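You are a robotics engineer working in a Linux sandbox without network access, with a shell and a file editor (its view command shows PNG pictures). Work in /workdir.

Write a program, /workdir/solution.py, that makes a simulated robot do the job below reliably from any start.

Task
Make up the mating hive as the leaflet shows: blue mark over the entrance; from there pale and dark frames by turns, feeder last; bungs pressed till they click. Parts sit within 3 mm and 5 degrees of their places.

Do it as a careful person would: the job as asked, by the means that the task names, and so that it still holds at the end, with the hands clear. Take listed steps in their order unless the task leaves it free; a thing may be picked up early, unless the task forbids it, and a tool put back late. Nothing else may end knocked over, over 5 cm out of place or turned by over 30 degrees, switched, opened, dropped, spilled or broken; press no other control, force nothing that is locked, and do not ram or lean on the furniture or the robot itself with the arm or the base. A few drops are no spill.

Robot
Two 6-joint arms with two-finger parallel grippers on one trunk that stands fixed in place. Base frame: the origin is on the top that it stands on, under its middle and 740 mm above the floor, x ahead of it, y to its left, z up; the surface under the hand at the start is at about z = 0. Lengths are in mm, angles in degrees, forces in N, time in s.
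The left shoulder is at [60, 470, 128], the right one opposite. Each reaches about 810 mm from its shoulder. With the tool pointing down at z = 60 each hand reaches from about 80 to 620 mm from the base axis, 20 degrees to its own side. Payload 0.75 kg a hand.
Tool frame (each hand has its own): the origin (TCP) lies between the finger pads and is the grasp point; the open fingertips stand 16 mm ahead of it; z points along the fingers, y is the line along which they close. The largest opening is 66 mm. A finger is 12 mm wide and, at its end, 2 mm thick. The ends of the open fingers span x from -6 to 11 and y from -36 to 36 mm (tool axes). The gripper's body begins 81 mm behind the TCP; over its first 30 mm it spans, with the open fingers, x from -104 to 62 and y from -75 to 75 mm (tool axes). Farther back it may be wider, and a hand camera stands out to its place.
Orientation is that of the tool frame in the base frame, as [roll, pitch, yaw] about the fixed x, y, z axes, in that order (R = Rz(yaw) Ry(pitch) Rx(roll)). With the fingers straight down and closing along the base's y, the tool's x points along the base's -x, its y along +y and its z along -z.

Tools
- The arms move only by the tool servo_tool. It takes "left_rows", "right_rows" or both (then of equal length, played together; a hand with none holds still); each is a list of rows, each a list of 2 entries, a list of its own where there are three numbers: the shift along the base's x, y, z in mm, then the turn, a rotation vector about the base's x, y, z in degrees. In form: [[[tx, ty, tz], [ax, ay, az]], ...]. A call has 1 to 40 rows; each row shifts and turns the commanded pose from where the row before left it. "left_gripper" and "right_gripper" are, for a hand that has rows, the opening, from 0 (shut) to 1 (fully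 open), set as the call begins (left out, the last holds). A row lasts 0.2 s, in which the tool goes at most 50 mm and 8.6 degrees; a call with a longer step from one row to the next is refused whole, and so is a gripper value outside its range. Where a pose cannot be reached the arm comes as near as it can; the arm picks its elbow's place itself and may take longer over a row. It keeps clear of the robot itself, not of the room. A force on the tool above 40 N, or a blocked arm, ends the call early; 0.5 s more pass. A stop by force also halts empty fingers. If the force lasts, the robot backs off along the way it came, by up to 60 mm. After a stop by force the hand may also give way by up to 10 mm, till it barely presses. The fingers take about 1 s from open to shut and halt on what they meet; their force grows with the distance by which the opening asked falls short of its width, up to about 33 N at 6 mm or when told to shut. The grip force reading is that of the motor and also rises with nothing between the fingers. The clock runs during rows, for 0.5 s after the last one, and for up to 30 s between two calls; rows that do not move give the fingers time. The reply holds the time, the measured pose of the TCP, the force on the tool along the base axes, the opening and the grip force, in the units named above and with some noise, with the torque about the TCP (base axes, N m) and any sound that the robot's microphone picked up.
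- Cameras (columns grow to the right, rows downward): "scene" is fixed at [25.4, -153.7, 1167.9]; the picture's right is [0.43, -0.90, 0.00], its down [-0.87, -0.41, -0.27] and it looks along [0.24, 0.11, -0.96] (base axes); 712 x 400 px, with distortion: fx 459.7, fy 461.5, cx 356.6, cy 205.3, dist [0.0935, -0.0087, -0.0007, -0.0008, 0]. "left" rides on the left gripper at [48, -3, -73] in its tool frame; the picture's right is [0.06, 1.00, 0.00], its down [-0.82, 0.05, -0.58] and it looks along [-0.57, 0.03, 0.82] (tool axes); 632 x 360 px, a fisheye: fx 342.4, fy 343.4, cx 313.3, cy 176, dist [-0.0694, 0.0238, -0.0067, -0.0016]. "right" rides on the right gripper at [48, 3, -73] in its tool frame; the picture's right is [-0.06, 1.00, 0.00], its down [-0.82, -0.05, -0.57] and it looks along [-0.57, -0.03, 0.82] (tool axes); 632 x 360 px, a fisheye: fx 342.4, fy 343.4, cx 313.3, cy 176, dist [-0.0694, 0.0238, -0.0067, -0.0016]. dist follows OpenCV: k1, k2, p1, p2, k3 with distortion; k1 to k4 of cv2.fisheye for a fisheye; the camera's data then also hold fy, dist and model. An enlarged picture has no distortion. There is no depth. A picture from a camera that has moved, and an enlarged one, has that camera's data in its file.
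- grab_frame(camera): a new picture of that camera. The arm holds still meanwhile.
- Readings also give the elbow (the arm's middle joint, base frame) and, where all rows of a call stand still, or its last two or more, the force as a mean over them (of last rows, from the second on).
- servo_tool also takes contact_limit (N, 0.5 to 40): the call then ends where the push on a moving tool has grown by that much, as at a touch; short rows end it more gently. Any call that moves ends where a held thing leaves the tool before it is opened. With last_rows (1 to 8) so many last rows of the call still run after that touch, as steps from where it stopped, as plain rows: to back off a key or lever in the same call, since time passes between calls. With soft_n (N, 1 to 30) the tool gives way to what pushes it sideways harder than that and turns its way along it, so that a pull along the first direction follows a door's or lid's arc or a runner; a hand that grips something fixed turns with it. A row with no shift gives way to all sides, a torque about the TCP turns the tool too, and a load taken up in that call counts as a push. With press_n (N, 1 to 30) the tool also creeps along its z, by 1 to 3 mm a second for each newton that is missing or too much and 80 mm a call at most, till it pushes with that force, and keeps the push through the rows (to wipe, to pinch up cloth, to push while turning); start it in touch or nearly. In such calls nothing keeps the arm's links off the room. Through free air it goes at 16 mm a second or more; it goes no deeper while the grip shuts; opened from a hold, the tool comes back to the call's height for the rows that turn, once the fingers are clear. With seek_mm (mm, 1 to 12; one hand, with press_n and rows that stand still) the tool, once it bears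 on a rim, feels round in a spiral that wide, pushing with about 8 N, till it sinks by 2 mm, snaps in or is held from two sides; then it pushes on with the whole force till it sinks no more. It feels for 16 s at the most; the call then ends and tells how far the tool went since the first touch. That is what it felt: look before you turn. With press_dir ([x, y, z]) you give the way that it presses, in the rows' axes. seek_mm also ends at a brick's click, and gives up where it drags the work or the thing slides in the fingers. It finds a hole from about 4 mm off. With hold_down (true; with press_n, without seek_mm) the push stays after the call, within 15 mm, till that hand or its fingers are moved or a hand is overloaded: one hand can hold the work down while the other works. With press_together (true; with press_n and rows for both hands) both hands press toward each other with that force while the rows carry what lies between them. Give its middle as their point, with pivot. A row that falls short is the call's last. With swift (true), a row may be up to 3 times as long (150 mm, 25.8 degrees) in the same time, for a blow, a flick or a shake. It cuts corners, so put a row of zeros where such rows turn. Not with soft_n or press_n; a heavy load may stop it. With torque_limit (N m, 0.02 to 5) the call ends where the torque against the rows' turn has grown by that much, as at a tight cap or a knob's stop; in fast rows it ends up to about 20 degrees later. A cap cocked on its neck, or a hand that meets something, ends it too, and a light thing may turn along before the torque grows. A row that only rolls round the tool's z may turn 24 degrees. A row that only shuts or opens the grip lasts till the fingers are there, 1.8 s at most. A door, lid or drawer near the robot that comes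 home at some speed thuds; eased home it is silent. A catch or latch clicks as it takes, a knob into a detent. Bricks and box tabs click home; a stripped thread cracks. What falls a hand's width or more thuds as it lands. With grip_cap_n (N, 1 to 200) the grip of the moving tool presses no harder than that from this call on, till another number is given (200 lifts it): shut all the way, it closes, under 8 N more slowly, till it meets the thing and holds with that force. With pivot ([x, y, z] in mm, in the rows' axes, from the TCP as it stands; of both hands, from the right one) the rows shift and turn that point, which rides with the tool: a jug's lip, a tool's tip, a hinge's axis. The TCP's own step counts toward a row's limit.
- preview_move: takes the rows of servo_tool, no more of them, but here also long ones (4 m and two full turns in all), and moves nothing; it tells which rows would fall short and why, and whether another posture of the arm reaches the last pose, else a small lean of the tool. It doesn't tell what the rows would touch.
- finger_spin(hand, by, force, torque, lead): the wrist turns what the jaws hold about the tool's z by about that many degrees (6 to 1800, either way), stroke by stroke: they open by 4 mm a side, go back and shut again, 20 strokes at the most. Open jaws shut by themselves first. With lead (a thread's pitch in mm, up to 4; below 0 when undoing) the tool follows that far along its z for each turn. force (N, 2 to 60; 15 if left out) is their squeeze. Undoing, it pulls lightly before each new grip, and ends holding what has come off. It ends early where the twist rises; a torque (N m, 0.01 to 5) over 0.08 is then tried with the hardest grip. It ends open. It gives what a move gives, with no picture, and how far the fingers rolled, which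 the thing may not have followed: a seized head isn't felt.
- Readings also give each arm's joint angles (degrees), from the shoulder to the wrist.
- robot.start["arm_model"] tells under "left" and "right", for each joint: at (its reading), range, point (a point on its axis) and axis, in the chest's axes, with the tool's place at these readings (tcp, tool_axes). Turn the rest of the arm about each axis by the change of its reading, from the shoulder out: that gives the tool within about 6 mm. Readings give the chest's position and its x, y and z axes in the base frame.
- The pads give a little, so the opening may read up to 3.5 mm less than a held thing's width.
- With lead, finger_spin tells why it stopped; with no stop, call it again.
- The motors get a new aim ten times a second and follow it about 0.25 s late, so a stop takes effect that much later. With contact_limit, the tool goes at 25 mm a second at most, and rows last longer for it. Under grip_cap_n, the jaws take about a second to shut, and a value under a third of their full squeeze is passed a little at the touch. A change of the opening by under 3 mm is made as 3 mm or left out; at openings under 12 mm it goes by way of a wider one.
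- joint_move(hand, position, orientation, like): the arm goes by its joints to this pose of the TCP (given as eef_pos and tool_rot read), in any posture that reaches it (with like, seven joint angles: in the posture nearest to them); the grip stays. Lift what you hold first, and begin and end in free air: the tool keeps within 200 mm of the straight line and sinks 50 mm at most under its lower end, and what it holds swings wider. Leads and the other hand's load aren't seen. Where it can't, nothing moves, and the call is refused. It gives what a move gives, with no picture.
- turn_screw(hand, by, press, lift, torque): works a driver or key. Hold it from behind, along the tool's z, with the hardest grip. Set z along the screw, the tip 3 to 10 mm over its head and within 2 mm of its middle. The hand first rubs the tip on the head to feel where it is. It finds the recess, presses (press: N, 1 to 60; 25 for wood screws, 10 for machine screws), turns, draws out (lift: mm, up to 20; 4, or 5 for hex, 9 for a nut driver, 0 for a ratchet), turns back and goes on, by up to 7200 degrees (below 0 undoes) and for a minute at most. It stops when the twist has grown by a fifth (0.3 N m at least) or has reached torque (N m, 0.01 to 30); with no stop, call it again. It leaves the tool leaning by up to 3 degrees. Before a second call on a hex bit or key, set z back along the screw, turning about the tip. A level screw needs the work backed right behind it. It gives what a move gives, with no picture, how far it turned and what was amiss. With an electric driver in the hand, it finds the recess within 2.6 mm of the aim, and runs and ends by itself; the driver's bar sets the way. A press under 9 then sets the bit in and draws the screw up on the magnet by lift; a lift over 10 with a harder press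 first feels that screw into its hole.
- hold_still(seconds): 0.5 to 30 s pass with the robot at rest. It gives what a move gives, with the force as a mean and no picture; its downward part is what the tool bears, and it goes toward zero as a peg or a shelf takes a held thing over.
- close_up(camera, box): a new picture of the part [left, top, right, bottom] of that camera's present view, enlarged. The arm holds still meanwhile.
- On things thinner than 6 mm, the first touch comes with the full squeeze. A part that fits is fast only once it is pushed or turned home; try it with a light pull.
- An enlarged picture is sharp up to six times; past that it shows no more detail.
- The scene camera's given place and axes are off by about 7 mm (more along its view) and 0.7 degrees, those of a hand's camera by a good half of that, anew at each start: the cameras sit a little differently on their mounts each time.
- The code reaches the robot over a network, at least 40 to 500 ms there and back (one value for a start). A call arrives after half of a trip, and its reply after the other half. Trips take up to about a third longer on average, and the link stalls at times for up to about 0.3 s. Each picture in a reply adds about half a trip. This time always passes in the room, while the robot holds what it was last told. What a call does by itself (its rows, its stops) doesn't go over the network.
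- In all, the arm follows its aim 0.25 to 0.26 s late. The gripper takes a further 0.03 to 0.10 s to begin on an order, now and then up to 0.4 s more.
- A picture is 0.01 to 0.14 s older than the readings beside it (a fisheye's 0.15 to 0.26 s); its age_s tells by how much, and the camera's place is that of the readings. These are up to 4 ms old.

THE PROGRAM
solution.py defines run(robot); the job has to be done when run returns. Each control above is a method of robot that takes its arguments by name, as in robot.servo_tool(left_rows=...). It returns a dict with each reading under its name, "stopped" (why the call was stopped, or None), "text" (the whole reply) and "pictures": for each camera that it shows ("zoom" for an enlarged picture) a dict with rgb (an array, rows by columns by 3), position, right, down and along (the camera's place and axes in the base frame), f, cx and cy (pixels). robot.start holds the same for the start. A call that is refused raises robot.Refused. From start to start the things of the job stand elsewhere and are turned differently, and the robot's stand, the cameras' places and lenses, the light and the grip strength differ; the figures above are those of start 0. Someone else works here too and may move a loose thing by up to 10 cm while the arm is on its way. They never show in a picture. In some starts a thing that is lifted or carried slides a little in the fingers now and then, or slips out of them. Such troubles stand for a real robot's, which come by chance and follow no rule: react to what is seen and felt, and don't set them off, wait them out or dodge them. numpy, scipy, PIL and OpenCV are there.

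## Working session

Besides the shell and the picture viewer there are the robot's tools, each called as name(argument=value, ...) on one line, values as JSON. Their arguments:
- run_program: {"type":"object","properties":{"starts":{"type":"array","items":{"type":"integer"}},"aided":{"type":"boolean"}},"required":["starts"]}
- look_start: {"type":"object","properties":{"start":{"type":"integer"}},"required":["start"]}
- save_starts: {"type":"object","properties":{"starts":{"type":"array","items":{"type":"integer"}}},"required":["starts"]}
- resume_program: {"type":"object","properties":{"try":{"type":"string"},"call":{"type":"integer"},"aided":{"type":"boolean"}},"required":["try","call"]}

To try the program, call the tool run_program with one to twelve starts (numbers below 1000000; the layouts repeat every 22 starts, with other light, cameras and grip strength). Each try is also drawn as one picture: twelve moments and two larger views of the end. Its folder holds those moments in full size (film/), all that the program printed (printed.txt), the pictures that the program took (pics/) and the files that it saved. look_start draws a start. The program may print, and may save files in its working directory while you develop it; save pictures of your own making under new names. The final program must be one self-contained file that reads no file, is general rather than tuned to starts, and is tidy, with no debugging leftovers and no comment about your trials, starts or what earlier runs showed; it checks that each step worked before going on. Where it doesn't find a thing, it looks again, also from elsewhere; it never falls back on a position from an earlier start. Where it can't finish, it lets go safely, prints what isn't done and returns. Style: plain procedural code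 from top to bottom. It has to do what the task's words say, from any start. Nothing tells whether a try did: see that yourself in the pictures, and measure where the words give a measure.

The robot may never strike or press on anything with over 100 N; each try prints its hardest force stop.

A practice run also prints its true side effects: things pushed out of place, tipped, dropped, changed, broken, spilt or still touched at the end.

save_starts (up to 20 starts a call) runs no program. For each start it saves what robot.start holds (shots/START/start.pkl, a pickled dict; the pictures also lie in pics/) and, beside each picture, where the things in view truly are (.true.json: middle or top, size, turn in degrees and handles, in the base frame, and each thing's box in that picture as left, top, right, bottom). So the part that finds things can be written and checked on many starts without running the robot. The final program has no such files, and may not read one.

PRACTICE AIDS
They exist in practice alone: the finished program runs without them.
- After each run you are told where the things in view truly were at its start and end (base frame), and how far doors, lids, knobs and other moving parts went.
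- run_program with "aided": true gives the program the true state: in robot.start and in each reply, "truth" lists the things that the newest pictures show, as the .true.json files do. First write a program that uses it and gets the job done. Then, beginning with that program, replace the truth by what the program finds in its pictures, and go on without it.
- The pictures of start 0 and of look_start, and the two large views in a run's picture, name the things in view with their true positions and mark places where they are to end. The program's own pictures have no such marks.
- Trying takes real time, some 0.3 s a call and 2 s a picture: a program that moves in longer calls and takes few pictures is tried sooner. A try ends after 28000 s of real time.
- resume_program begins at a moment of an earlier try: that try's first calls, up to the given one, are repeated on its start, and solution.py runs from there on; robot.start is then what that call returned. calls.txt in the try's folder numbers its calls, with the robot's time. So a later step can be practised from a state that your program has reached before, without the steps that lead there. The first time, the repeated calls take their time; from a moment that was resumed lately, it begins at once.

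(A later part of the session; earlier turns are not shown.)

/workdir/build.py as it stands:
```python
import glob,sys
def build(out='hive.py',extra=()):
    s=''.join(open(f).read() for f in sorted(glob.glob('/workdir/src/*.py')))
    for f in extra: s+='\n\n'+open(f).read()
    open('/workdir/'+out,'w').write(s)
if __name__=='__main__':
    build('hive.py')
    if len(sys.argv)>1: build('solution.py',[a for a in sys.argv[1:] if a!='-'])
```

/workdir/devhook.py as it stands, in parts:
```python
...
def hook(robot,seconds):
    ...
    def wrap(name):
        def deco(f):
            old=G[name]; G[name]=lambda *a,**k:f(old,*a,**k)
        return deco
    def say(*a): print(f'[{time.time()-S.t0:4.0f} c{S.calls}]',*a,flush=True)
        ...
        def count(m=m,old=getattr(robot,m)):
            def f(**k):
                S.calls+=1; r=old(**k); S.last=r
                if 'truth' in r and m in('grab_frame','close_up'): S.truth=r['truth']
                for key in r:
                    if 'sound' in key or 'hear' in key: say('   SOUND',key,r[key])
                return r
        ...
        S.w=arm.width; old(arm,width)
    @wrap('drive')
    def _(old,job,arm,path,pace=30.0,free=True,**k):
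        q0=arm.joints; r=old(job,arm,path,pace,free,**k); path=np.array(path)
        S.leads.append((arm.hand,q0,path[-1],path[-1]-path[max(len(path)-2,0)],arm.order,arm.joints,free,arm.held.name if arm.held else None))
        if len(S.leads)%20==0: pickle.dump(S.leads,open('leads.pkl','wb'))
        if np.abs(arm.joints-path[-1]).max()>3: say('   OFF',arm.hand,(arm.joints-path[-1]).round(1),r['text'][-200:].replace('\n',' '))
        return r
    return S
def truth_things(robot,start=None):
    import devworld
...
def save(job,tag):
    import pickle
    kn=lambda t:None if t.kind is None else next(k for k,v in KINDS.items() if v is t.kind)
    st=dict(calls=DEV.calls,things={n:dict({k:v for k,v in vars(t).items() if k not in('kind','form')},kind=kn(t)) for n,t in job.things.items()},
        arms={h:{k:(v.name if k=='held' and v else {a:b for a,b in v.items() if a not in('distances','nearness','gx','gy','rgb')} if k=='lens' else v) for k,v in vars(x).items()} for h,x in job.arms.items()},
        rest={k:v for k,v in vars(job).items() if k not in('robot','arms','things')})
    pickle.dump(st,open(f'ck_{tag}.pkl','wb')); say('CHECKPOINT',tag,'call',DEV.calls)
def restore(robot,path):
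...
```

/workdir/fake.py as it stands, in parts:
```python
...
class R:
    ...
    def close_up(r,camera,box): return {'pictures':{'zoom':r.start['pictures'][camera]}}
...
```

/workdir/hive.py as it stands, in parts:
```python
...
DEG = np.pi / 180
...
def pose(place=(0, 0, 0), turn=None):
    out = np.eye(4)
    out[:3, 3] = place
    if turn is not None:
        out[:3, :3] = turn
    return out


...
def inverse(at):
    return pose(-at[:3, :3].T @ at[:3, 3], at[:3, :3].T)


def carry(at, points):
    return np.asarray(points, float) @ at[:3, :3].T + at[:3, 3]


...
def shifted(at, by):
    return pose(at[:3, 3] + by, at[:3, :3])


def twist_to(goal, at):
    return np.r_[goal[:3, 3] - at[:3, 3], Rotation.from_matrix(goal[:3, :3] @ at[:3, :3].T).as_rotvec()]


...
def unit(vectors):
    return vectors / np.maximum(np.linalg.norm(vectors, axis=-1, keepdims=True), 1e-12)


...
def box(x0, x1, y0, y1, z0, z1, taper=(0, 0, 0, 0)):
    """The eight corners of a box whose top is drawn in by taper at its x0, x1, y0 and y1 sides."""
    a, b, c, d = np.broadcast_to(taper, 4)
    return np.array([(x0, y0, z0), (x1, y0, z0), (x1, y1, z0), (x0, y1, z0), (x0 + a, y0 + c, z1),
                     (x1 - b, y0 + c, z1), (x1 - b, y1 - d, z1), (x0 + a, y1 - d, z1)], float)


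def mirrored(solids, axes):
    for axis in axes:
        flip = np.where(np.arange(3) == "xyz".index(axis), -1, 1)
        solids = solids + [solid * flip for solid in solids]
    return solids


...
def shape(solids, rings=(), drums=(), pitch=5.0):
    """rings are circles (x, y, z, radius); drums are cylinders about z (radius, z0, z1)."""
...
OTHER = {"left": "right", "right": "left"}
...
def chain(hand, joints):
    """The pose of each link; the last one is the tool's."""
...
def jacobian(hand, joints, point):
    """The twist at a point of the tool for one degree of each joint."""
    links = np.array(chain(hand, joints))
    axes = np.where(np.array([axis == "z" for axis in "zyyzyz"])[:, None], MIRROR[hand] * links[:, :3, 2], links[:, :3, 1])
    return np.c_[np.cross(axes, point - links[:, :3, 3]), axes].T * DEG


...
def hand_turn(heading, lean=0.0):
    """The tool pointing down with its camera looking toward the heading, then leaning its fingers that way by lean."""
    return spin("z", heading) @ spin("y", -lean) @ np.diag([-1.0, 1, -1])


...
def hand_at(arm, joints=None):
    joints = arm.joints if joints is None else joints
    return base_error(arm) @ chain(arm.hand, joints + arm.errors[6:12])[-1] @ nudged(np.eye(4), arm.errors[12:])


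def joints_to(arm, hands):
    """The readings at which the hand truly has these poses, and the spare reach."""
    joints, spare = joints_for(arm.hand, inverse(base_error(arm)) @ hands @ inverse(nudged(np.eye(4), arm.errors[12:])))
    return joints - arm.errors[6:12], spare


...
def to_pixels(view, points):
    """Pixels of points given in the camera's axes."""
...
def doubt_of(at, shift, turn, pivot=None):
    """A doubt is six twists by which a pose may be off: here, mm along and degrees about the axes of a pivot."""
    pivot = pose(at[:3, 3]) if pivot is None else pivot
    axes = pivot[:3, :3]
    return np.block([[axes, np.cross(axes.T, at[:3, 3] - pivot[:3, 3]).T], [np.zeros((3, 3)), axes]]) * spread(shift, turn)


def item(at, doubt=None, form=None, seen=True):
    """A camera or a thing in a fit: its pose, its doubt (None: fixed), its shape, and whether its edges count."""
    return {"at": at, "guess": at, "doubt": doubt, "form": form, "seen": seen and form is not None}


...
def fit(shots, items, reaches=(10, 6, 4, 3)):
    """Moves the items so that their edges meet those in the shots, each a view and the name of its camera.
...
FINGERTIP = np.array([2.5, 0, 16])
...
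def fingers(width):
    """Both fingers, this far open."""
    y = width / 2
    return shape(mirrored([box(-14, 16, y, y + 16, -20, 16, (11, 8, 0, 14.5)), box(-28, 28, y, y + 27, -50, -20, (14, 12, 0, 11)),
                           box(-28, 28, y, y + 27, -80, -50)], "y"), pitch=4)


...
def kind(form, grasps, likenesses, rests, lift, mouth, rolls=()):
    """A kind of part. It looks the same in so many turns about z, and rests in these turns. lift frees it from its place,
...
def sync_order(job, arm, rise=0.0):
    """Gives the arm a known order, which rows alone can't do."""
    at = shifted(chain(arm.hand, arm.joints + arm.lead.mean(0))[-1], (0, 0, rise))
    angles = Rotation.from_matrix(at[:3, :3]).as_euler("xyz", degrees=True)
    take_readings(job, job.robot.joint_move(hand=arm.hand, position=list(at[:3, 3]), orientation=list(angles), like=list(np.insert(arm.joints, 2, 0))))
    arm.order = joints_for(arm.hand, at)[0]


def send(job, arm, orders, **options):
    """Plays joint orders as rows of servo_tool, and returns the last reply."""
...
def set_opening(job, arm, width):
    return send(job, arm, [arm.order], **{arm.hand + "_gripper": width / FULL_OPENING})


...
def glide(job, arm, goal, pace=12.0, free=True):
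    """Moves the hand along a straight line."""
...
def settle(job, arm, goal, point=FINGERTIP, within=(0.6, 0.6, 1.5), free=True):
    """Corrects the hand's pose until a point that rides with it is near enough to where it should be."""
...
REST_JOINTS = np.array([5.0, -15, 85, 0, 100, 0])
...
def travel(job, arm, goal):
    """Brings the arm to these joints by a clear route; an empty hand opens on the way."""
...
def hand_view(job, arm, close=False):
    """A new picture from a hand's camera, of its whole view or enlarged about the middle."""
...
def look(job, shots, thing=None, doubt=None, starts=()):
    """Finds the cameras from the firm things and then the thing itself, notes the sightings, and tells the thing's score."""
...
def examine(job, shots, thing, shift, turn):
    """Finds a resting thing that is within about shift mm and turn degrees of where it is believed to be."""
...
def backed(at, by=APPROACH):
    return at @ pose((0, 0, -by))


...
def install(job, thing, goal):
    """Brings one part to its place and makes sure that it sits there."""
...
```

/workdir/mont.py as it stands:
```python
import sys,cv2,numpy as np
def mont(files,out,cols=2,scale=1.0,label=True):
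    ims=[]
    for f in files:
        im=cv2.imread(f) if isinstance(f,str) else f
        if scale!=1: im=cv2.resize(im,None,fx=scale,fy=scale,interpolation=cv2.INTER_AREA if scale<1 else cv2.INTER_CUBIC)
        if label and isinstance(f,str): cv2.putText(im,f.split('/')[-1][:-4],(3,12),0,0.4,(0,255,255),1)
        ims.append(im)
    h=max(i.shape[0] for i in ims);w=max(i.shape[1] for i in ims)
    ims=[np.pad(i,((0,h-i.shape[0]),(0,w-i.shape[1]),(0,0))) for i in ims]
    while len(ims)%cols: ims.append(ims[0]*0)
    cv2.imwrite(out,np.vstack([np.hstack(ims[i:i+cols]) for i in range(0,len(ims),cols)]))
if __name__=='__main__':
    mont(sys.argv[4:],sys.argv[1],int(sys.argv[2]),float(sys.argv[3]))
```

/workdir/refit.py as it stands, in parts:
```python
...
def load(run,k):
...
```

View /workdir/v/a.png

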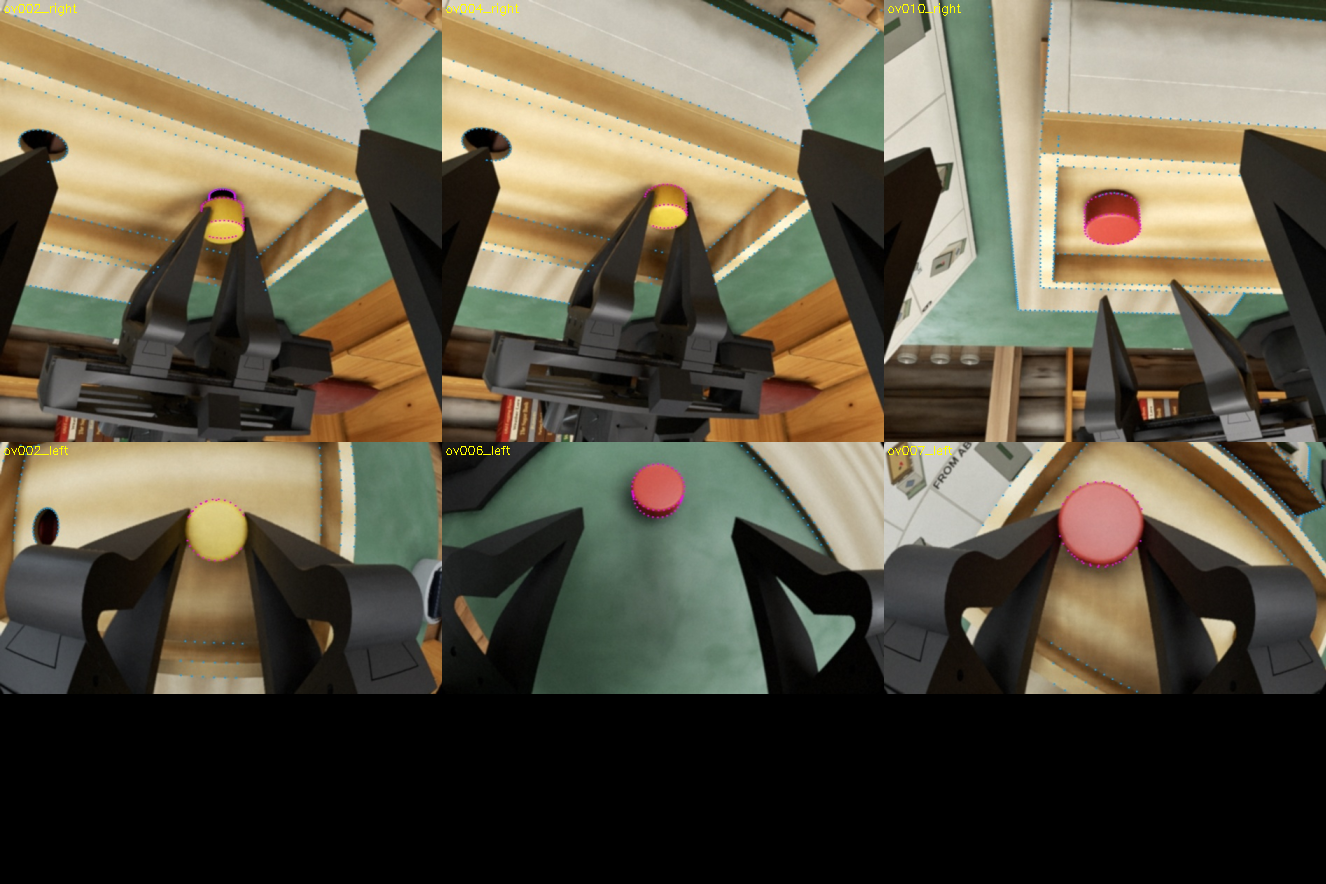

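```bash
cd /workdir; python3 - <<'EOF'
s=open('devhook.py').read()
s=s.replace("    return S\ndef truth_things","""    S.sends=[]
    @wrap('send')
    def _(old,job,arm,orders,**k):
        r=old(job,arm,orders,**k); S.sends.append((arm.hand,arm.order,arm.joints,r[arm.hand+'_force'],r.get(arm.hand+'_torque'),arm.held.name if arm.held else None))
        pickle.dump(S.sends,open('sends.pkl','wb')); return r
    return S
def truth_things""")
s=s.replace("if 'sound' in key or 'hear' in key","if key=='heard'")
open('devhook.py','w').write(s)
EOF
cat > x4.py <<'EOF'
STIFF=np.array([43,265,227,10,37,10.4])*0.5
def press_home(job,arm,thing):
    turn=hand_at(arm)[:3,:3]; tip=min(((-3,0,16),(8,0,16)),key=lambda p:turn[2]@p); top=carry(thing.at,(0,0,22))
    goal=pose(top-turn@tip,turn)
    set_opening(job,arm,0)
    glide(job,arm,shifted(goal,(0,0,12)),14); settle(job,arm,shifted(goal,(0,0,8)),within=(2,2,3))
    glide(job,arm,shifted(goal,(0,0,-1)),6,free=False)
    ease=arm.order; per=-jacobian(arm.hand,arm.joints+arm.errors[6:12],top)[2]/DEG/1000/STIFF/DEG
    last=0
    for f in (6,12,18,24,29,33):
        r=send(job,arm,ease+np.linspace(last,f,4)[1:,None]*per); last=f
        e=twist_to(hand_at(arm),goal); say('   push',f,r[arm.hand+'_force'],r[arm.hand+'_torque'],e[:3].round(1),(e[3:]/DEG).round(1),r.get('heard'))
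        if r.get('heard') or r[arm.hand+'_force'][2]>32: break
    send(job,arm,np.linspace(arm.order,ease,4)[1:])
    glide(job,arm,backed(hand_at(arm)),14)
def run(robot):
    S=hook(robot,700)
    job=restore(robot,'/workdir/runs/014_start0/ck_cover.pkl'); T=job.things; T['cover'].firm=True
    G=globals(); old=G['examine_held']
    def eh(job,arm,w):
        if w:
            p=to_pixels(w.lens,carry(inverse(hand_at(w)@w.mount)@hand_at(arm)@arm.grip,arm.held.kind.middle)).astype(int)
            if arm.held.form['drums']: robot.close_up(camera=w.hand,box=[int(p[0]-52),int(p[1]-52),int(p[0]+52),int(p[1]+52)])
        return old(job,arm,w)
    G['examine_held']=eh
    for name,on,off in (('small bung','cover',(-40,0,9.5)),('big bung','cover',(62,0,9.5)),('roof','cover',(0,0,22))):
        goal=T[on].at@pose(off)
        try:
            say('RESULT',name,install(job,T[name],goal),twist_to(T[name].at,goal)[:3].round(1))
            save(job,name.replace(' ','_')+'_in')
            if 'bung' in name:
                arm=min(job.arms.values(),key=lambda a:np.linalg.norm(carry(hand_at(a),FINGERTIP)-goal[:3,3]))
                press_home(job,arm,T[name]); examine(job,[hand_view(job,arm),hand_view(job,job.arms[OTHER[arm.hand]],True)],T[name],2.5,2.5)
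        except Mishap as e: say('MISHAP',e); return
EOF
python3 build.py devhook.py x4.py
```

```text
(no output)
```

resume_program(try="014_start0", call=357, aided=true)

```text
start 0: the program ran to its end; ended at 676 s after 54 calls; force stops 1, the hardest at 41 N; side effects: none; picture: runs/016_start0/film.png
truly, at the start (base frame, mm): entrance block middle [212.0, 174.0, 15.0], turned -18.0 degrees; hive body middle [405.0, 125.0, 59.0], turned -90.0 degrees; pale wax frame middle [417.0, -225.0, 56.0], turned -90.0 degrees; dark comb frame middle [249.0, -225.0, 56.0], turned -90.0 degrees; pale wax frame middle [291.0, -225.0, 56.0], turned -90.0 degrees; dark comb frame middle [333.0, -225.0, 56.0], turned -90.0 degrees; pale wax frame middle [501.0, -225.0, 56.0], turned -90.0 degrees; dark comb frame middle [459.0, -225.0, 56.0], turned -90.0 degrees; frame feeder middle [375.0, -225.0, 56.0], turned -90.0 degrees; hive inner cover middle [408.0, 344.0, 27.0], turned -111.0 degrees; hive roof middle [398.0, -426.0, 32.0], turned 111.0 degrees; feed bung middle [131.0, 269.0, 11.0], turned 16.0 degrees; queen cell bung middle [143.0, 369.0, 11.0], turned 163.0 degrees; hive floor middle [374.0, -50.0, 28.0], turned -90.0 degrees; hive work board middle [375.0, -50.0, 40.0], turned -90.0 degrees; hive leaflet middle [671.0, 31.0, 133.0], turned -92.0 degrees
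truly, at the end (base frame, mm): entrance block middle [294.0, -50.0, 28.0], turned 90.0 degrees; hive body middle [391.0, -50.0, 86.0], turned -90.0 degrees; dark comb frame middle [339.0, -50.0, 91.0], turned 89.0 degrees; dark comb frame middle [444.0, -50.0, 91.0], turned -90.0 degrees; frame feeder middle [471.0, -51.0, 91.0], turned -90.0 degrees; hive inner cover middle [391.0, -50.0, 147.0], turned -90.0 degrees; hive roof middle [398.0, -426.0, 32.0], turned 111.0 degrees; feed bung middle [131.0, 269.0, 11.0], turned 16.0 degrees; queen cell bung middle [351.0, -48.0, 150.0], turned -62.0 degrees; hive floor middle [375.0, -50.0, 28.0], turned -90.0 degrees; hive work board middle [375.0, -50.0, 40.0], turned -90.0 degrees; hive leaflet middle [671.0, 31.0, 133.0], turned -92.0 degrees
[   3 c379] PLAN small bung left  w 24 tip [-1. -1. 13.] lean 30@-90 camtop goal [349.7 -50.8 139. ]
[  11 c383]   look1 l:93/0.77 d[ 1.9 -0.9 -0.4]0.2 | small bung 46/0.80 at[141.9 368.3  -1.6] d[-1.1 -0.7 -1.6][-0.7 -0.6 -0. ]
[  14 c386]    settle 1 [0.3 0.1 0.3] 0.5
[  15 c387]    settle 0 [-0.3  0.7  0. ] 0.3
[  16 c388]    width 22.3 of 24
[  40 c396]   look2 l:131/0.72 d[-0.2 -1.   0.2]0.1 r:442/0.63 d[-0.1 -0.  -0.2]0.1 | small bung 85/0.42 at[349.5 -50.4 149.9] d[-0.8  0.2 -1.2][-0.3  1.6  0.1]
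[  45 c397]    settle 1 [-0.3  0.4 -1.2] 0.2
[  52 c399]    lower [-0.3 -0.8  0.8] [-0.3 -0.1  0.1] F [3.4, -1.2, 10.0] w 22.3
[  62 c404]   look3 l:220/0.75 d[ 0.1 -0.2 -0.3]0.0 r:493/0.65 d[-0.2  0.   0. ]0.1 | small bung 105/0.51 at[349.7 -50.8 139.7] d[ 0.2  0.9 -0.2][-0.1 -1.1  0. ]
[  62 c404] RESULT small bung True [-0.  -0.   0.7]
[  62 c404] CHECKPOINT small_bung_in call 404
[  65 c407]    settle 1 [-0.4  0.3 -2.2] 0.4
[  70 c409]    push 6 [3.2, -9.4, 14.3] [-0.31, -0.05, 0.09] [-0.7  5.   2.3] [ 1.8 -2.5 -1.1] None
[  73 c410]    push 12 [1.3, -11.1, 26.4] [-0.43, -0.03, 0.05] [ 0.2 12.3  0.1] [ 4.7 -4.8 -1.9] None
[  76 c411] MISHAP the left arm was stopped: stopped in row 3 (left hand): the force on the tool passed its limit at 41 N (the readings are from after the stop); the commanded pose is now the measured one
```

```bash
cd /workdir; cat > t18.py <<'EOF'
import pickle,dev,sys
from hive import *
S=sum((pickle.load(open(f'runs/{r}/sends.pkl','rb')) for r in sys.argv[1:]),[])
D=[];Tq=[];Q=[]
for hand,order,q,F,T,held in S:
    tool=chain(hand,q)[-1]; J=jacobian(hand,q,tool[:3,3])/DEG; J[:3]/=1000
    Tq.append(J.T@np.r_[F,T]); D.append((order-q)*DEG); Q.append(q)
D,Tq=np.array(D),np.array(Tq)
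for j in range(6):
    A=np.c_[D[:,j],np.ones(len(D))]; c=np.linalg.lstsq(A,-Tq[:,j],rcond=None)[0]; print(j,c,'res',np.std(A@c+Tq[:,j]).round(3),'range',np.ptp(Tq[:,j]).round(2))
print(np.c_[D/DEG,Tq][-8:])
EOF
python3 t18.py 016_start0; ls runs/016_start0/pics; python3 mont.py v/a.png 2 0.7 $(ls runs/016_start0/pics/*zoom.png | head -2)
```

```text
0 [117.38   0.14] res 0.533 range 3.91
1 [108.42   3.46] res 2.723 range 17.39
2 [223.11   0.75] res 1.787 range 14.44
3 [52.76 -0.07] res 0.229 range 2.3
4 [53.18  1.  ] res 1.313 range 5.86
5 [-0.78 -0.01] res 0.026 range 0.1
[[  0.04  -1.9   -0.04   0.27  -0.45  -0.3   -0.23  -0.11  -0.39   0.02  -0.23   0.02]
 [ -0.17  -2.43  -0.69   0.18   0.26  -0.21   0.01   1.45   0.3   -0.16  -0.5   -0.02]
 [ -0.17  -2.25  -0.64   0.19   0.21  -0.25  -0.02   0.99  -0.25   0.04  -0.72   0.05]
 [  0.25  -0.12  -1.13  -0.39  -0.14   0.39   0.02   0.29   1.99  -0.21   1.73  -0.01]
 [  0.22  -0.36   0.11  -0.33  -0.29   0.2    0.25  -0.47   0.17   0.13   0.36   0.04]
 [  0.03  -1.89   0.57   0.34  -0.6   -0.72  -1.01  -2.15  -3.61   0.08  -2.19  -0.04]
 [ -0.36   0.18   1.1   -1.17   0.52  -0.01   1.04  -8.16  -7.51   1.29  -3.1    0.07]
 [ -0.87   2.19   1.85  -1.81   1.03  -0.28   2.56 -15.15 -12.24   2.09  -4.13   0.06]]
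402_zoom.json
402_zoom.png
428_left.json
428_left.png
440_zoom.json
440_zoom.png
441_left.json
441_left.png
442_zoom.json
442_zoom.png
449_left.json
449_left.png
450_zoom.json
450_zoom.png
```

View /workdir/v/a.png

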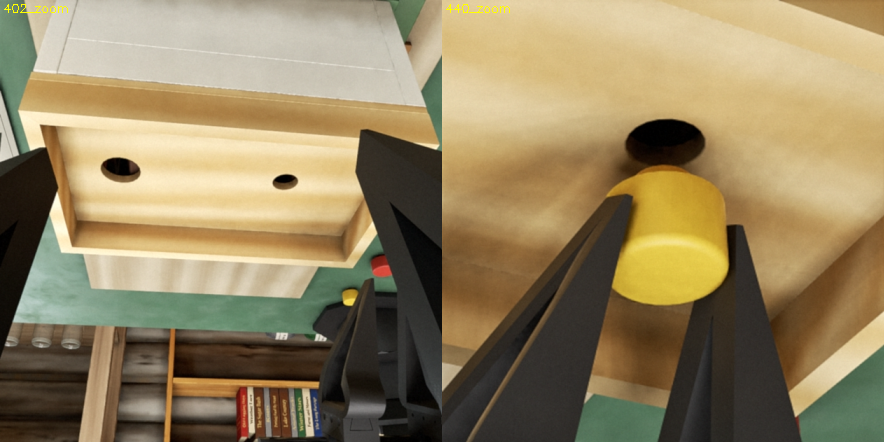

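```bash
cd /workdir; cat > x5.py <<'EOF'
def run(robot):
    S=hook(robot,500); import pickle
    job=restore(robot,'/workdir/runs/014_start0/ck_cal.pkl'); log=[]
    K=np.array([170,200,300,60,80,30.]); rng=np.random.default_rng(1)
    for hand,spot,heading,lean in (('right',(170,-100,0),60,20),('left',(500,500,0),-60,-25),('right',(420,-600,0),40,25)):
        arm=job.arms[hand]; turn=hand_turn(heading,lean); goal=pose(np.array(spot)-turn@FINGERTIP,turn)
        try:
            travel(job,arm,joints_to(arm,shifted(goal,(0,0,60)))[0]); set_opening(job,arm,0)
            glide(job,arm,shifted(goal,(0,0,8)),12); glide(job,arm,shifted(goal,(0,0,-2)),6,free=False); ease=arm.order
            J=jacobian(hand,arm.joints,carry(chain(hand,arm.joints)[-1],FINGERTIP))/DEG; J[:3]/=1000
            seq=[(0,0,-f) for f in (4,8,12,16,20)]+[(a,b,-20) for a,b in ((5,0),(8,0),(0,0),(-5,0),(-8,0),(0,0),(0,5),(0,8),(0,0),(0,-5),(0,-8),(0,0))]+[(0,0,-f) for f in (25,20,15,10,5,0)]
            for F in seq:
                r=send(job,arm,np.linspace(arm.order,ease+J[:3].T@F/K/DEG,3)[1:]); e=twist_to(hand_at(arm),goal)
                log.append((hand,arm.order,arm.joints,r[hand+'_force'],r[hand+'_torque'],spot)); say(F,r[hand+'_force'],e[:3].round(1),(e[3:]/DEG).round(1))
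            glide(job,arm,shifted(goal,(0,0,60)),12); travel(job,arm,REST_JOINTS)
        except Mishap as e:
            say('MISHAP',e); sync_order(job,arm,60)
        pickle.dump(log,open('stiff.pkl','wb'))
    print('.\n'*30)
EOF
python3 build.py devhook.py x5.py
```

```text
(no output)
```

resume_program(try="014_start0", call=28, aided=true)

```text
start 0: the program ran to its end; ended at 134 s after 26 calls; force stops 3, the hardest at 47 N; side effects: none; picture: runs/017_start0/film.png
truly, at the start (base frame, mm): entrance block middle [212.0, 174.0, 15.0], turned -18.0 degrees; hive body middle [405.0, 125.0, 59.0], turned -90.0 degrees; pale wax frame middle [417.0, -225.0, 56.0], turned -90.0 degrees; dark comb frame middle [249.0, -225.0, 56.0], turned -90.0 degrees; pale wax frame middle [291.0, -225.0, 56.0], turned -90.0 degrees; dark comb frame middle [333.0, -225.0, 56.0], turned -90.0 degrees; pale wax frame middle [501.0, -225.0, 56.0], turned -90.0 degrees; dark comb frame middle [459.0, -225.0, 56.0], turned -90.0 degrees; frame feeder middle [375.0, -225.0, 56.0], turned -90.0 degrees; hive inner cover middle [408.0, 344.0, 27.0], turned -111.0 degrees; hive roof middle [398.0, -426.0, 32.0], turned 111.0 degrees; feed bung middle [131.0, 269.0, 11.0], turned 16.0 degrees; queen cell bung middle [143.0, 369.0, 11.0], turned 163.0 degrees; hive floor middle [374.0, -50.0, 28.0], turned -90.0 degrees; hive work board middle [375.0, -50.0, 40.0], turned -90.0 degrees; hive leaflet middle [671.0, 31.0, 133.0], turned -92.0 degrees
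truly, at the end (base frame, mm): entrance block middle [212.0, 174.0, 15.0], turned -18.0 degrees; hive body middle [405.0, 125.0, 59.0], turned -90.0 degrees; pale wax frame middle [417.0, -225.0, 56.0], turned -90.0 degrees; dark comb frame middle [249.0, -225.0, 56.0], turned -90.0 degrees; pale wax frame middle [291.0, -225.0, 56.0], turned -90.0 degrees; dark comb frame middle [333.0, -225.0, 56.0], turned -90.0 degrees; pale wax frame middle [501.0, -225.0, 56.0], turned -90.0 degrees; dark comb frame middle [459.0, -225.0, 56.0], turned -90.0 degrees; frame feeder middle [375.0, -225.0, 56.0], turned -90.0 degrees; hive inner cover middle [408.0, 344.0, 27.0], turned -111.0 degrees; hive roof middle [398.0, -426.0, 32.0], turned 111.0 degrees; feed bung middle [131.0, 269.0, 11.0], turned 16.0 degrees; queen cell bung middle [143.0, 369.0, 11.0], turned 163.0 degrees
[   9 c34] (0, 0, -4) [-3.1, -13.8, 31.2] [ 0.2 -0.5  5.6] [ 0.4 -0.5  0. ]
[  10 c35] MISHAP the right arm was stopped: stopped in row 2 (right hand): the force on the tool passed its limit at 47 N (the readings are from after the stop); the commanded pose is now the measured one
[  18 c41] (0, 0, -4) [-9.0, -3.2, 28.3] [-0.6 -0.9  9.4] [ 0.4 -0.6 -0. ]
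[  19 c42] (0, 0, -8) [-5.5, -3.6, 32.9] [-0.7 -0.9  9.4] [ 0.4 -0.6  0. ]
[  20 c43] (0, 0, -12) [-10.8, -3.0, 36.4] [-0.7 -0.9  9.4] [ 0.4 -0.6  0.1]
[  20 c44] MISHAP the left arm was stopped: stopped in row 2 (left hand): the force on the tool passed its limit at 41 N (the readings are from after the stop); the commanded pose is now the measured one
[  33 c52] (0, 0, -4) [-12.0, 3.2, 34.1] [2.2 1.2 7.8] [ 0.4 -1.1 -0.2]
[  34 c53] MISHAP the right arm was stopped: stopped in row 2 (right hand): the force on the tool passed its limit at 42 N (the readings are from after the stop); the commanded pose is now the measured one
.
.
.
.
.
.
.
.
.
.
.
.
.
.
.
.
.
.
.
.
.
.
.
.
.
.
.
.
.
.
```

```bash
cd /workdir; grep -v '^\.$' runs/017_start0/printed.txt | cut -c12-100 | awk 'NR<=23 || /MISHAP/'; cat > t18.py <<'EOF'
import pickle,dev,sys
from hive import *
import matplotlib; matplotlib.use('Agg'); import matplotlib.pyplot as plt
S=pickle.load(open(f'runs/{sys.argv[1]}/stiff.pkl','rb'))
D=[];Tq=[];G=[]
for hand,order,q,F,T,g in S:
    tool=chain(hand,q)[-1]; J=jacobian(hand,q,tool[:3,3])/DEG; J[:3]/=1000
    Tq.append(J.T@np.r_[F,T]); D.append((order-q)*DEG); G.append(g[0])
D,Tq,G=np.array(D),np.array(Tq),np.array(G)
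for j in range(6):
    print(j,[(np.polyfit(D[G==g,j],-Tq[G==g,j],1)[0].round(),np.ptp(Tq[G==g,j]).round(1),np.std(np.polyval(np.polyfit(D[G==g,j],-Tq[G==g,j],1),D[G==g,j])+Tq[G==g,j]).round(2)) for g in np.unique(G)])
EOF
sed -i '/matplotlib/d' t18.py; python3 t18.py 017_start0 | sed 's/np.float64//g'
```

```text
(0, 0, -4) [-3.1, -13.8, 31.2] [ 0.2 -0.5  5.6] [ 0.4 -0.5  0. ]
MISHAP the right arm was stopped: stopped in row 2 (right hand): the force on the tool pa
(0, 0, -4) [-9.0, -3.2, 28.3] [-0.6 -0.9  9.4] [ 0.4 -0.6 -0. ]
(0, 0, -8) [-5.5, -3.6, 32.9] [-0.7 -0.9  9.4] [ 0.4 -0.6  0. ]
(0, 0, -12) [-10.8, -3.0, 36.4] [-0.7 -0.9  9.4] [ 0.4 -0.6  0.1]
MISHAP the left arm was stopped: stopped in row 2 (left hand): the force on the tool pass
(0, 0, -4) [-12.0, 3.2, 34.1] [2.2 1.2 7.8] [ 0.4 -1.1 -0.2]
MISHAP the right arm was stopped: stopped in row 2 (right hand): the force on the tool pa

0 [((231.0), (0.0), (0.0)), ((-16.0), (0.0), (0.0)), ((2308.0), (0.4), (0.02))]
1 [((181.0), (0.0), (0.0)), ((252.0), (0.0), (0.0)), ((185.0), (3.2), (0.23))]
2 [((204.0), (0.0), (0.0)), ((-926.0), (0.0), (0.0)), ((173.0), (1.8), (0.64))]
3 [((22.0), (0.0), (0.0)), ((68.0), (0.0), (0.0)), ((56.0), (0.5), (0.08))]
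4 [((32.0), (0.0), (0.0)), ((-246.0), (0.0), (0.0)), ((146.0), (1.1), (0.27))]
5 [((-15.0), (0.0), (0.0)), ((7.0), (0.0), (0.0)), ((-3.0), (0.1), (0.03))]/workdir/t18.py:10: RankWarning: Polyfit may be poorly conditioned
  print(j,[(np.polyfit(D[G==g,j],-Tq[G==g,j],1)[0].round(),np.ptp(Tq[G==g,j]).round(1),np.std(np.polyval(np.polyfit(D[G==g,j],-Tq[G==g,j],1),D[G==g,j])+Tq[G==g,j]).round(2)) for g in np.unique(G)])
/workdir/t18.py:10: RankWarning: Polyfit may be poorly conditioned
  print(j,[(np.polyfit(D[G==g,j],-Tq[G==g,j],1)[0].round(),np.ptp(Tq[G==g,j]).round(1),np.std(np.polyval(np.polyfit(D[G==g,j],-Tq[G==g,j],1),D[G==g,j])+Tq[G==g,j]).round(2)) for g in np.unique(G)])
/workdir/t18.py:10: RankWarning: Polyfit may be poorly conditioned
  print(j,[(np.polyfit(D[G==g,j],-Tq[G==g,j],1)[0].round(),np.ptp(Tq[G==g,j]).round(1),np.std(np.polyval(np.polyfit(D[G==g,j],-Tq[G==g,j],1),D[G==g,j])+Tq[G==g,j]).round(2)) for g in np.unique(G)])
/workdir/t18.py:10: RankWarning: Polyfit may be poorly conditioned
  print(j,[(np.polyfit(D[G==g,j],-Tq[G==g,j],1)[0].round(),np.ptp(Tq[G==g,j]).round(1),np.std(np.polyval(np.polyfit(D[G==g,j],-Tq[G==g,j],1),D[G==g,j])+Tq[G==g,j]).round(2)) for g in np.unique(G)])
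/workdir/t18.py:10: RankWarning: Polyfit may be poorly conditioned
  print(j,[(np.polyfit(D[G==g,j],-Tq[G==g,j],1)[0].round(),np.ptp(Tq[G==g,j]).round(1),np.std(np.polyval(np.polyfit(D[G==g,j],-Tq[G==g,j],1),D[G==g,j])+Tq[G==g,j]).round(2)) for g in np.unique(G)])
/workdir/t18.py:10: RankWarning: Polyfit may be poorly conditioned
  print(j,[(np.polyfit(D[G==g,j],-Tq[G==g,j],1)[0].round(),np.ptp(Tq[G==g,j]).round(1),np.std(np.polyval(np.polyfit(D[G==g,j],-Tq[G==g,j],1),D[G==g,j])+Tq[G==g,j]).round(2)) for g in np.unique(G)])
/workdir/t18.py:10: RankWarning: Polyfit may be poorly conditioned
  print(j,[(np.polyfit(D[G==g,j],-Tq[G==g,j],1)[0].round(),np.ptp(Tq[G==g,j]).round(1),np.std(np.polyval(np.polyfit(D[G==g,j],-Tq[G==g,j],1),D[G==g,j])+Tq[G==g,j]).round(2)) for g in np.unique(G)])
/workdir/t18.py:10: RankWarning: Polyfit may be poorly conditioned
  print(j,[(np.polyfit(D[G==g,j],-Tq[G==g,j],1)[0].round(),np.ptp(Tq[G==g,j]).round(1),np.std(np.polyval(np.polyfit(D[G==g,j],-Tq[G==g,j],1),D[G==g,j])+Tq[G==g,j]).round(2)) for g in np.unique(G)])
/workdir/t18.py:10: RankWarning: Polyfit may be poorly conditioned
  print(j,[(np.polyfit(D[G==g,j],-Tq[G==g,j],1)[0].round(),np.ptp(Tq[G==g,j]).round(1),np.std(np.polyval(np.polyfit(D[G==g,j],-Tq[G==g,j],1),D[G==g,j])+Tq[G==g,j]).round(2)) for g in np.unique(G)])
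/workdir/t18.py:10: RankWarning: Polyfit may be poorly conditioned
  print(j,[(np.polyfit(D[G==g,j],-Tq[G==g,j],1)[0].round(),np.ptp(Tq[G==g,j]).round(1),np.std(np.polyval(np.polyfit(D[G==g,j],-Tq[G==g,j],1),D[G==g,j])+Tq[G==g,j]).round(2)) for g in np.unique(G)])
/workdir/t18.py:10: RankWarning: Polyfit may be poorly conditioned
  print(j,[(np.polyfit(D[G==g,j],-Tq[G==g,j],1)[0].round(),np.ptp(Tq[G==g,j]).round(1),np.std(np.polyval(np.polyfit(D[G==g,j],-Tq[G==g,j],1),D[G==g,j])+Tq[G==g,j]).round(2)) for g in np.unique(G)])
/workdir/t18.py:10: RankWarning: Polyfit may be poorly conditioned
  print(j,[(np.polyfit(D[G==g,j],-Tq[G==g,j],1)[0].round(),np.ptp(Tq[G==g,j]).round(1),np.std(np.polyval(np.polyfit(D[G==g,j],-Tq[G==g,j],1),D[G==g,j])+Tq[G==g,j]).round(2)) for g in np.unique(G)])
/workdir/t18.py:10: RankWarning: Polyfit may be poorly conditioned
  print(j,[(np.polyfit(D[G==g,j],-Tq[G==g,j],1)[0].round(),np.ptp(Tq[G==g,j]).round(1),np.std(np.polyval(np.polyfit(D[G==g,j],-Tq[G==g,j],1),D[G==g,j])+Tq[G==g,j]).round(2)) for g in np.unique(G)])
/workdir/t18.py:10: RankWarning: Polyfit may be poorly conditioned
  print(j,[(np.polyfit(D[G==g,j],-Tq[G==g,j],1)[0].round(),np.ptp(Tq[G==g,j]).round(1),np.std(np.polyval(np.polyfit(D[G==g,j],-Tq[G==g,j],1),D[G==g,j])+Tq[G==g,j]).round(2)) for g in np.unique(G)])
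/workdir/t18.py:10: RankWarning: Polyfit may be poorly conditioned
  print(j,[(np.polyfit(D[G==g,j],-Tq[G==g,j],1)[0].round(),np.ptp(Tq[G==g,j]).round(1),np.std(np.polyval(np.polyfit(D[G==g,j],-Tq[G==g,j],1),D[G==g,j])+Tq[G==g,j]).round(2)) for g in np.unique(G)])
/workdir/t18.py:10: RankWarning: Polyfit may be poorly conditioned
  print(j,[(np.polyfit(D[G==g,j],-Tq[G==g,j],1)[0].round(),np.ptp(Tq[G==g,j]).round(1),np.std(np.polyval(np.polyfit(D[G==g,j],-Tq[G==g,j],1),D[G==g,j])+Tq[G==g,j]).round(2)) for g in np.unique(G)])
/workdir/t18.py:10: RankWarning: Polyfit may be poorly conditioned
  print(j,[(np.polyfit(D[G==g,j],-Tq[G==g,j],1)[0].round(),np.ptp(Tq[G==g,j]).round(1),np.std(np.polyval(np.polyfit(D[G==g,j],-Tq[G==g,j],1),D[G==g,j])+Tq[G==g,j]).round(2)) for g in np.unique(G)])
/workdir/t18.py:10: RankWarning: Polyfit may be poorly conditioned
  print(j,[(np.polyfit(D[G==g,j],-Tq[G==g,j],1)[0].round(),np.ptp(Tq[G==g,j]).round(1),np.std(np.polyval(np.polyfit(D[G==g,j],-Tq[G==g,j],1),D[G==g,j])+Tq[G==g,j]).round(2)) for g in np.unique(G)])
/workdir/t18.py:10: RankWarning: Polyfit may be poorly conditioned
  print(j,[(np.polyfit(D[G==g,j],-Tq[G==g,j],1)[0].round(),np.ptp(Tq[G==g,j]).round(1),np.std(np.polyval(np.polyfit(D[G==g,j],-Tq[G==g,j],1),D[G==g,j])+Tq[G==g,j]).round(2)) for g in np.unique(G)])
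/workdir/t18.py:10: RankWarning: Polyfit may be poorly conditioned
  print(j,[(np.polyfit(D[G==g,j],-Tq[G==g,j],1)[0].round(),np.ptp(Tq[G==g,j]).round(1),np.std(np.polyval(np.polyfit(D[G==g,j],-Tq[G==g,j],1),D[G==g,j])+Tq[G==g,j]).round(2)) for g in np.unique(G)])
/workdir/t18.py:10: RankWarning: Polyfit may be poorly conditioned
  print(j,[(np.polyfit(D[G==g,j],-Tq[G==g,j],1)[0].round(),np.ptp(Tq[G==g,j]).round(1),np.std(np.polyval(np.polyfit(D[G==g,j],-Tq[G==g,j],1),D[G==g,j])+Tq[G==g,j]).round(2)) for g in np.unique(G)])
/workdir/t18.py:10: RankWarning: Polyfit may be poorly conditioned
  print(j,[(np.polyfit(D[G==g,j],-Tq[G==g,j],1)[0].round(),np.ptp(Tq[G==g,j]).round(1),np.std(np.polyval(np.polyfit(D[G==g,j],-Tq[G==g,j],1),D[G==g,j])+Tq[G==g,j]).round(2)) for g in np.unique(G)])
/workdir/t18.py:10: RankWarning: Polyfit may be poorly conditioned
  print(j,[(np.polyfit(D[G==g,j],-Tq[G==g,j],1)[0].round(),np.ptp(Tq[G==g,j]).round(1),np.std(np.polyval(np.polyfit(D[G==g,j],-Tq[G==g,j],1),D[G==g,j])+Tq[G==g,j]).round(2)) for g in np.unique(G)])
/workdir/t18.py:10: RankWarning: Polyfit may be poorly conditioned
  print(j,[(np.polyfit(D[G==g,j],-Tq[G==g,j],1)[0].round(),np.ptp(Tq[G==g,j]).round(1),np.std(np.polyval(np.polyfit(D[G==g,j],-Tq[G==g,j],1),D[G==g,j])+Tq[G==g,j]).round(2)) for g in np.unique(G)])
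```

```bash
cd /workdir; grep look runs/014_start0/printed.txt | sed -n 8,17p | cut -c1-150; cat > t19.py <<'EOF'
from refit import *
ims=[]
for run,k in (('016_start0',2),('016_start0',3),('014_start0',48),('014_start0',12)):
    job,shots,thing,a=load(run,k); items=look(job,shots,thing,*a)
    if len(shots)<2: continue
    view,h=shots[1]; arm=job.arms[OTHER[h]]; at=hand_at(arm); cam=items[h]['at']
    c=to_pixels(view,carry(inverse(cam)@at,(0,0,0))); M=np.array([[3,0,220-3*c[0]],[0,3,200-3*c[1]]])
    im=cv2.warpAffine(np.clip((view['rgb']/255)**0.5*255,0,255).astype(np.uint8)[...,::-1],M,(440,400),flags=cv2.INTER_CUBIC)
    f=fingers(round(arm.width))
    for q in to_pixels(view,carry(inverse(cam)@at,f['hull'])): cv2.circle(im,tuple(np.round((M@np.r_[q,1])*16).astype(int)),20,(0,255,0),-1,cv2.LINE_AA,4)
    ims.append(im)
cv2.imwrite('v/a.png',np.hstack(ims))
EOF
timeout 200 python3 t19.py
```

```text
[  53 c22]   look8 r:535/0.56 d[ 1.6  2.5 -0.1]0.6 | floor 314/0.54 at[373.5 -49.4   9.5] d[-0.4  0.2  0. ][0.  0.  0.1]
[  56 c24]   look9 r:495/0.67 d[-1.8 -0.1 -0.1]0.3 | floor 331/0.67 at[373.5 -49.9   9.6] d[ 0.1 -0.5  0.2][-0.  0.  0.]
[  64 c27]   look10 r:507/0.62 d[ 0.   0.2 -0.3]0.1 | floor 396/0.60 at[373.6 -49.7   9.7] d[0.  0.2 0. ][ 0.  -0.  -0.1]
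[  76 c31]   look11 l:150/0.70 d[ 0.1 -1.1 -0.8]0.2 | block 69/0.88 at[211.9 171.7   8.5] d[-1.  -2.   0.5][ 0.1  0.2 -0.2]
[ 102 c42]   look12 l:93/0.72 d[-1.8  0.1  0.3]0.1 r:564/0.61 d[-0.3 -0.5 -2.6]0.2 | block 172/0.70 at[291.6 -48.6  46.7] d[-1.9  1.3  0.8][-0.3 -0.3 
[ 118 c52]   look13 l:182/0.67 d[ 0.2  0.2 -0.1]0.2 r:625/0.63 d[ 0.1  0.1 -0.1]0.0 | block 207/0.79 at[293.3 -49.3  21.7] d[ 0.2  0.1 -0. ][-0.  -0.7
[ 130 c56]   look14 l:576/0.62 d[-0.5  0.5 -1.2]0.1 | body 349/0.56 at[403.9 125.2   9.3] d[-1.1  0.2  0.3][-0.2 -0.   0.2]
[ 149 c66]   look15 l:304/0.47 d[ 0.3  0.6 -0.1]0.1 r:732/0.56 d[-0.4 -0.1 -0. ]0.2 | body 724/0.53 at[388.6 -48.5  52.9] d[ 0.4  1.7 -0.6][ 0.5  0.2 
[ 164 c75]   look16 l:522/0.64 d[0.2 0.3 0.1]0.1 r:757/0.59 d[-0.3  0.   0. ]0.1 | body 857/0.61 at[389.7 -50.   35.9] d[0.4 0.2 0.1][ 0.1 -0.3 -0. ]
[ 173 c78]   look17 r:334/0.61 d[0.8 0.9 0.9]0.1 | feeder 153/0.63 at[ 373.  -224.3   12.5] d[-2.   0.7 -0. ][0.5 1.3 0.1]
```

View /workdir/v/a.png

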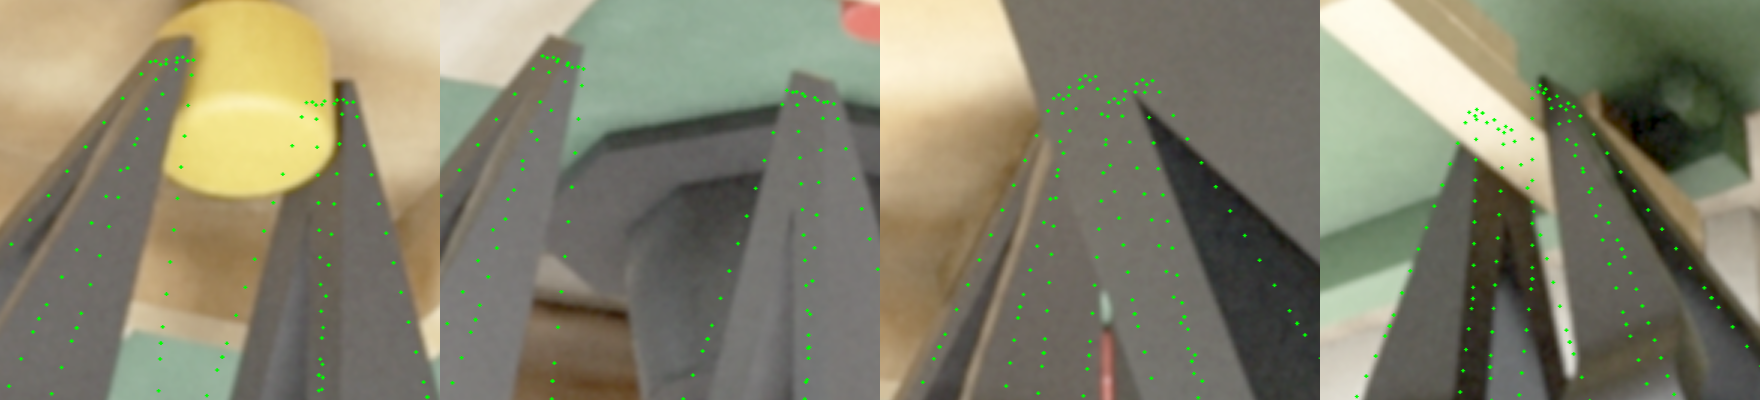

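```bash
cd /workdir; cat > t19.py <<'EOF'
from refit import *
import glob
def fing(w,s):
    cam=np.array([48,0,-73.]); b=box(-13.8, 15.1, 34.9, 47.5, -20, 16, (11.4, 7.7, -2.8, 13.9)); b=cam+(b-cam)*s; b[:,1]+=(w-66)/2
    return shape(mirrored([b],'y'),pitch=1.5)
ims=[]
for run,k in [('016_start0',3),('015_start0',5),('015_start0',10),('014_start0',13),('014_start0',16),('014_start0',50)]+[('014_start0',k) for k in (22,26,30,34,38,42,46)]:
    job,shots,thing,a=load(run,k); items=look(job,shots,thing,*a)
    if len(shots)<2: continue
    view,h=shots[1]; arm=job.arms[OTHER[h]]; at=hand_at(arm); cam=items[h]['at']; view['screens']=view['screens'][:1]
    out=[]
    for s in (1,1.04):
        it={'c':item(cam),'f':item(at,doubt_of(at,3,.05),fing(arm.width,s))}; fit([(view,'c')],it,(8,6,4,3,2))
        out.append(((inverse(at)@it['f']['at'])[:3,3].round(1),it['f']['count'],round(it['f']['score'],2)))
    print(run,k,arm.hand,arm.width,'view',(at[:3,:3].T@unit(at[:3,3]-cam[:3,3])).round(2),*out)
    c=to_pixels(view,carry(inverse(cam)@at,(0,0,0))); M=np.array([[2,0,150-2*c[0]],[0,2,130-2*c[1]]])
    im=cv2.warpAffine(np.clip((view['rgb']/255)**0.5*255,0,255).astype(np.uint8)[...,::-1],M,(300,260),flags=cv2.INTER_CUBIC)
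    for q in to_pixels(view,carry(inverse(cam)@at,fing(arm.width,1.04)['corners'])): cv2.circle(im,tuple(np.round((M@np.r_[q,1])*16).astype(int)),20,(0,255,0),-1,cv2.LINE_AA,4)
    ims.append(im)
cv2.imwrite('v/a.png',np.vstack([np.hstack(ims[:5]),np.hstack(ims[5:10])]))
EOF
timeout 300 python3 t19.py | sed 's/np.float64//g;s/array//g'
```

```text
016_start0 3 left 34.3 view [-0.9   0.41 -0.13] (([10.6, -5. ,  3.7]), 236, (0.24)) (([ 0.5,  0.2, -0.7]), 246, (0.27))
015_start0 5 left 34.3 view [-0.91  0.41 -0.  ] (([11. , -5.3,  1.8]), 214, (0.26)) (([-0. ,  0.3, -1. ]), 222, (0.31))
015_start0 10 left 42.1 view [-0.92 -0.29 -0.27] (([13.6,  5.1,  5.7]), 224, (0.41)) (([ 1.4,  0.7, -1.1]), 234, (0.43))
014_start0 13 left 22.8 view [-0.82 -0.46  0.33] (([2.8, 2.1, 2.4]), 276, (0.22)) (([ 1.2,  1. , -1.1]), 290, (0.35))
014_start0 16 left 16.6 view [ 0.19 -0.88  0.44] (([-2.5,  1.6,  4.2]), 251, (0.29)) (([-0.5, -0.5,  0.7]), 265, (0.28))
014_start0 50 left 19.3 view [-0.9   0.43  0.06] (([ 4.7, -2.8, -3.5]), 140, (0.17)) (([-1.4,  0.8, -0.6]), 167, (0.2))
014_start0 22 right 43.0 view [-0.22  0.9   0.37] (([-1.1, -4. ,  1.5]), 260, (0.35)) (([-0.1, -0.8, -0.9]), 274, (0.37))
014_start0 26 right 43.0 view [-0.29  0.89  0.35] (([ 0.3, -7.8, -0.3]), 262, (0.27)) (([-0.3, -0. , -0.4]), 276, (0.31))
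014_start0 30 right 43.0 view [-0.33  0.88  0.35] (([-0.4,  1. , -2.5]), 265, (0.17)) (([ 0.4, -2.5, -1.9]), 280, (0.29))
014_start0 34 right 43.0 view [-0.4   0.89  0.21] (([ 1.5, -8.5,  0.2]), 268, (0.26)) (([ 0.6, -2.7, -1.8]), 283, (0.32))
014_start0 38 right 42.8 view [ 0.12 -0.9   0.42] (([ 2.4, -3.3, -1.4]), 194, (0.25)) (([-1. ,  9.4, -6.7]), 208, (0.24))
014_start0 42 right 42.8 view [-0.28  0.89  0.37] (([-0.8, -3.9,  1.9]), 262, (0.25)) (([ 0.2, -1.4, -1. ]), 276, (0.29))
014_start0 46 right 43.0 view [-0.38  0.89  0.26] (([ 1.2, -7.6,  0.2]), 267, (0.26)) (([ 0.5, -2. , -1.5]), 281, (0.3))
```

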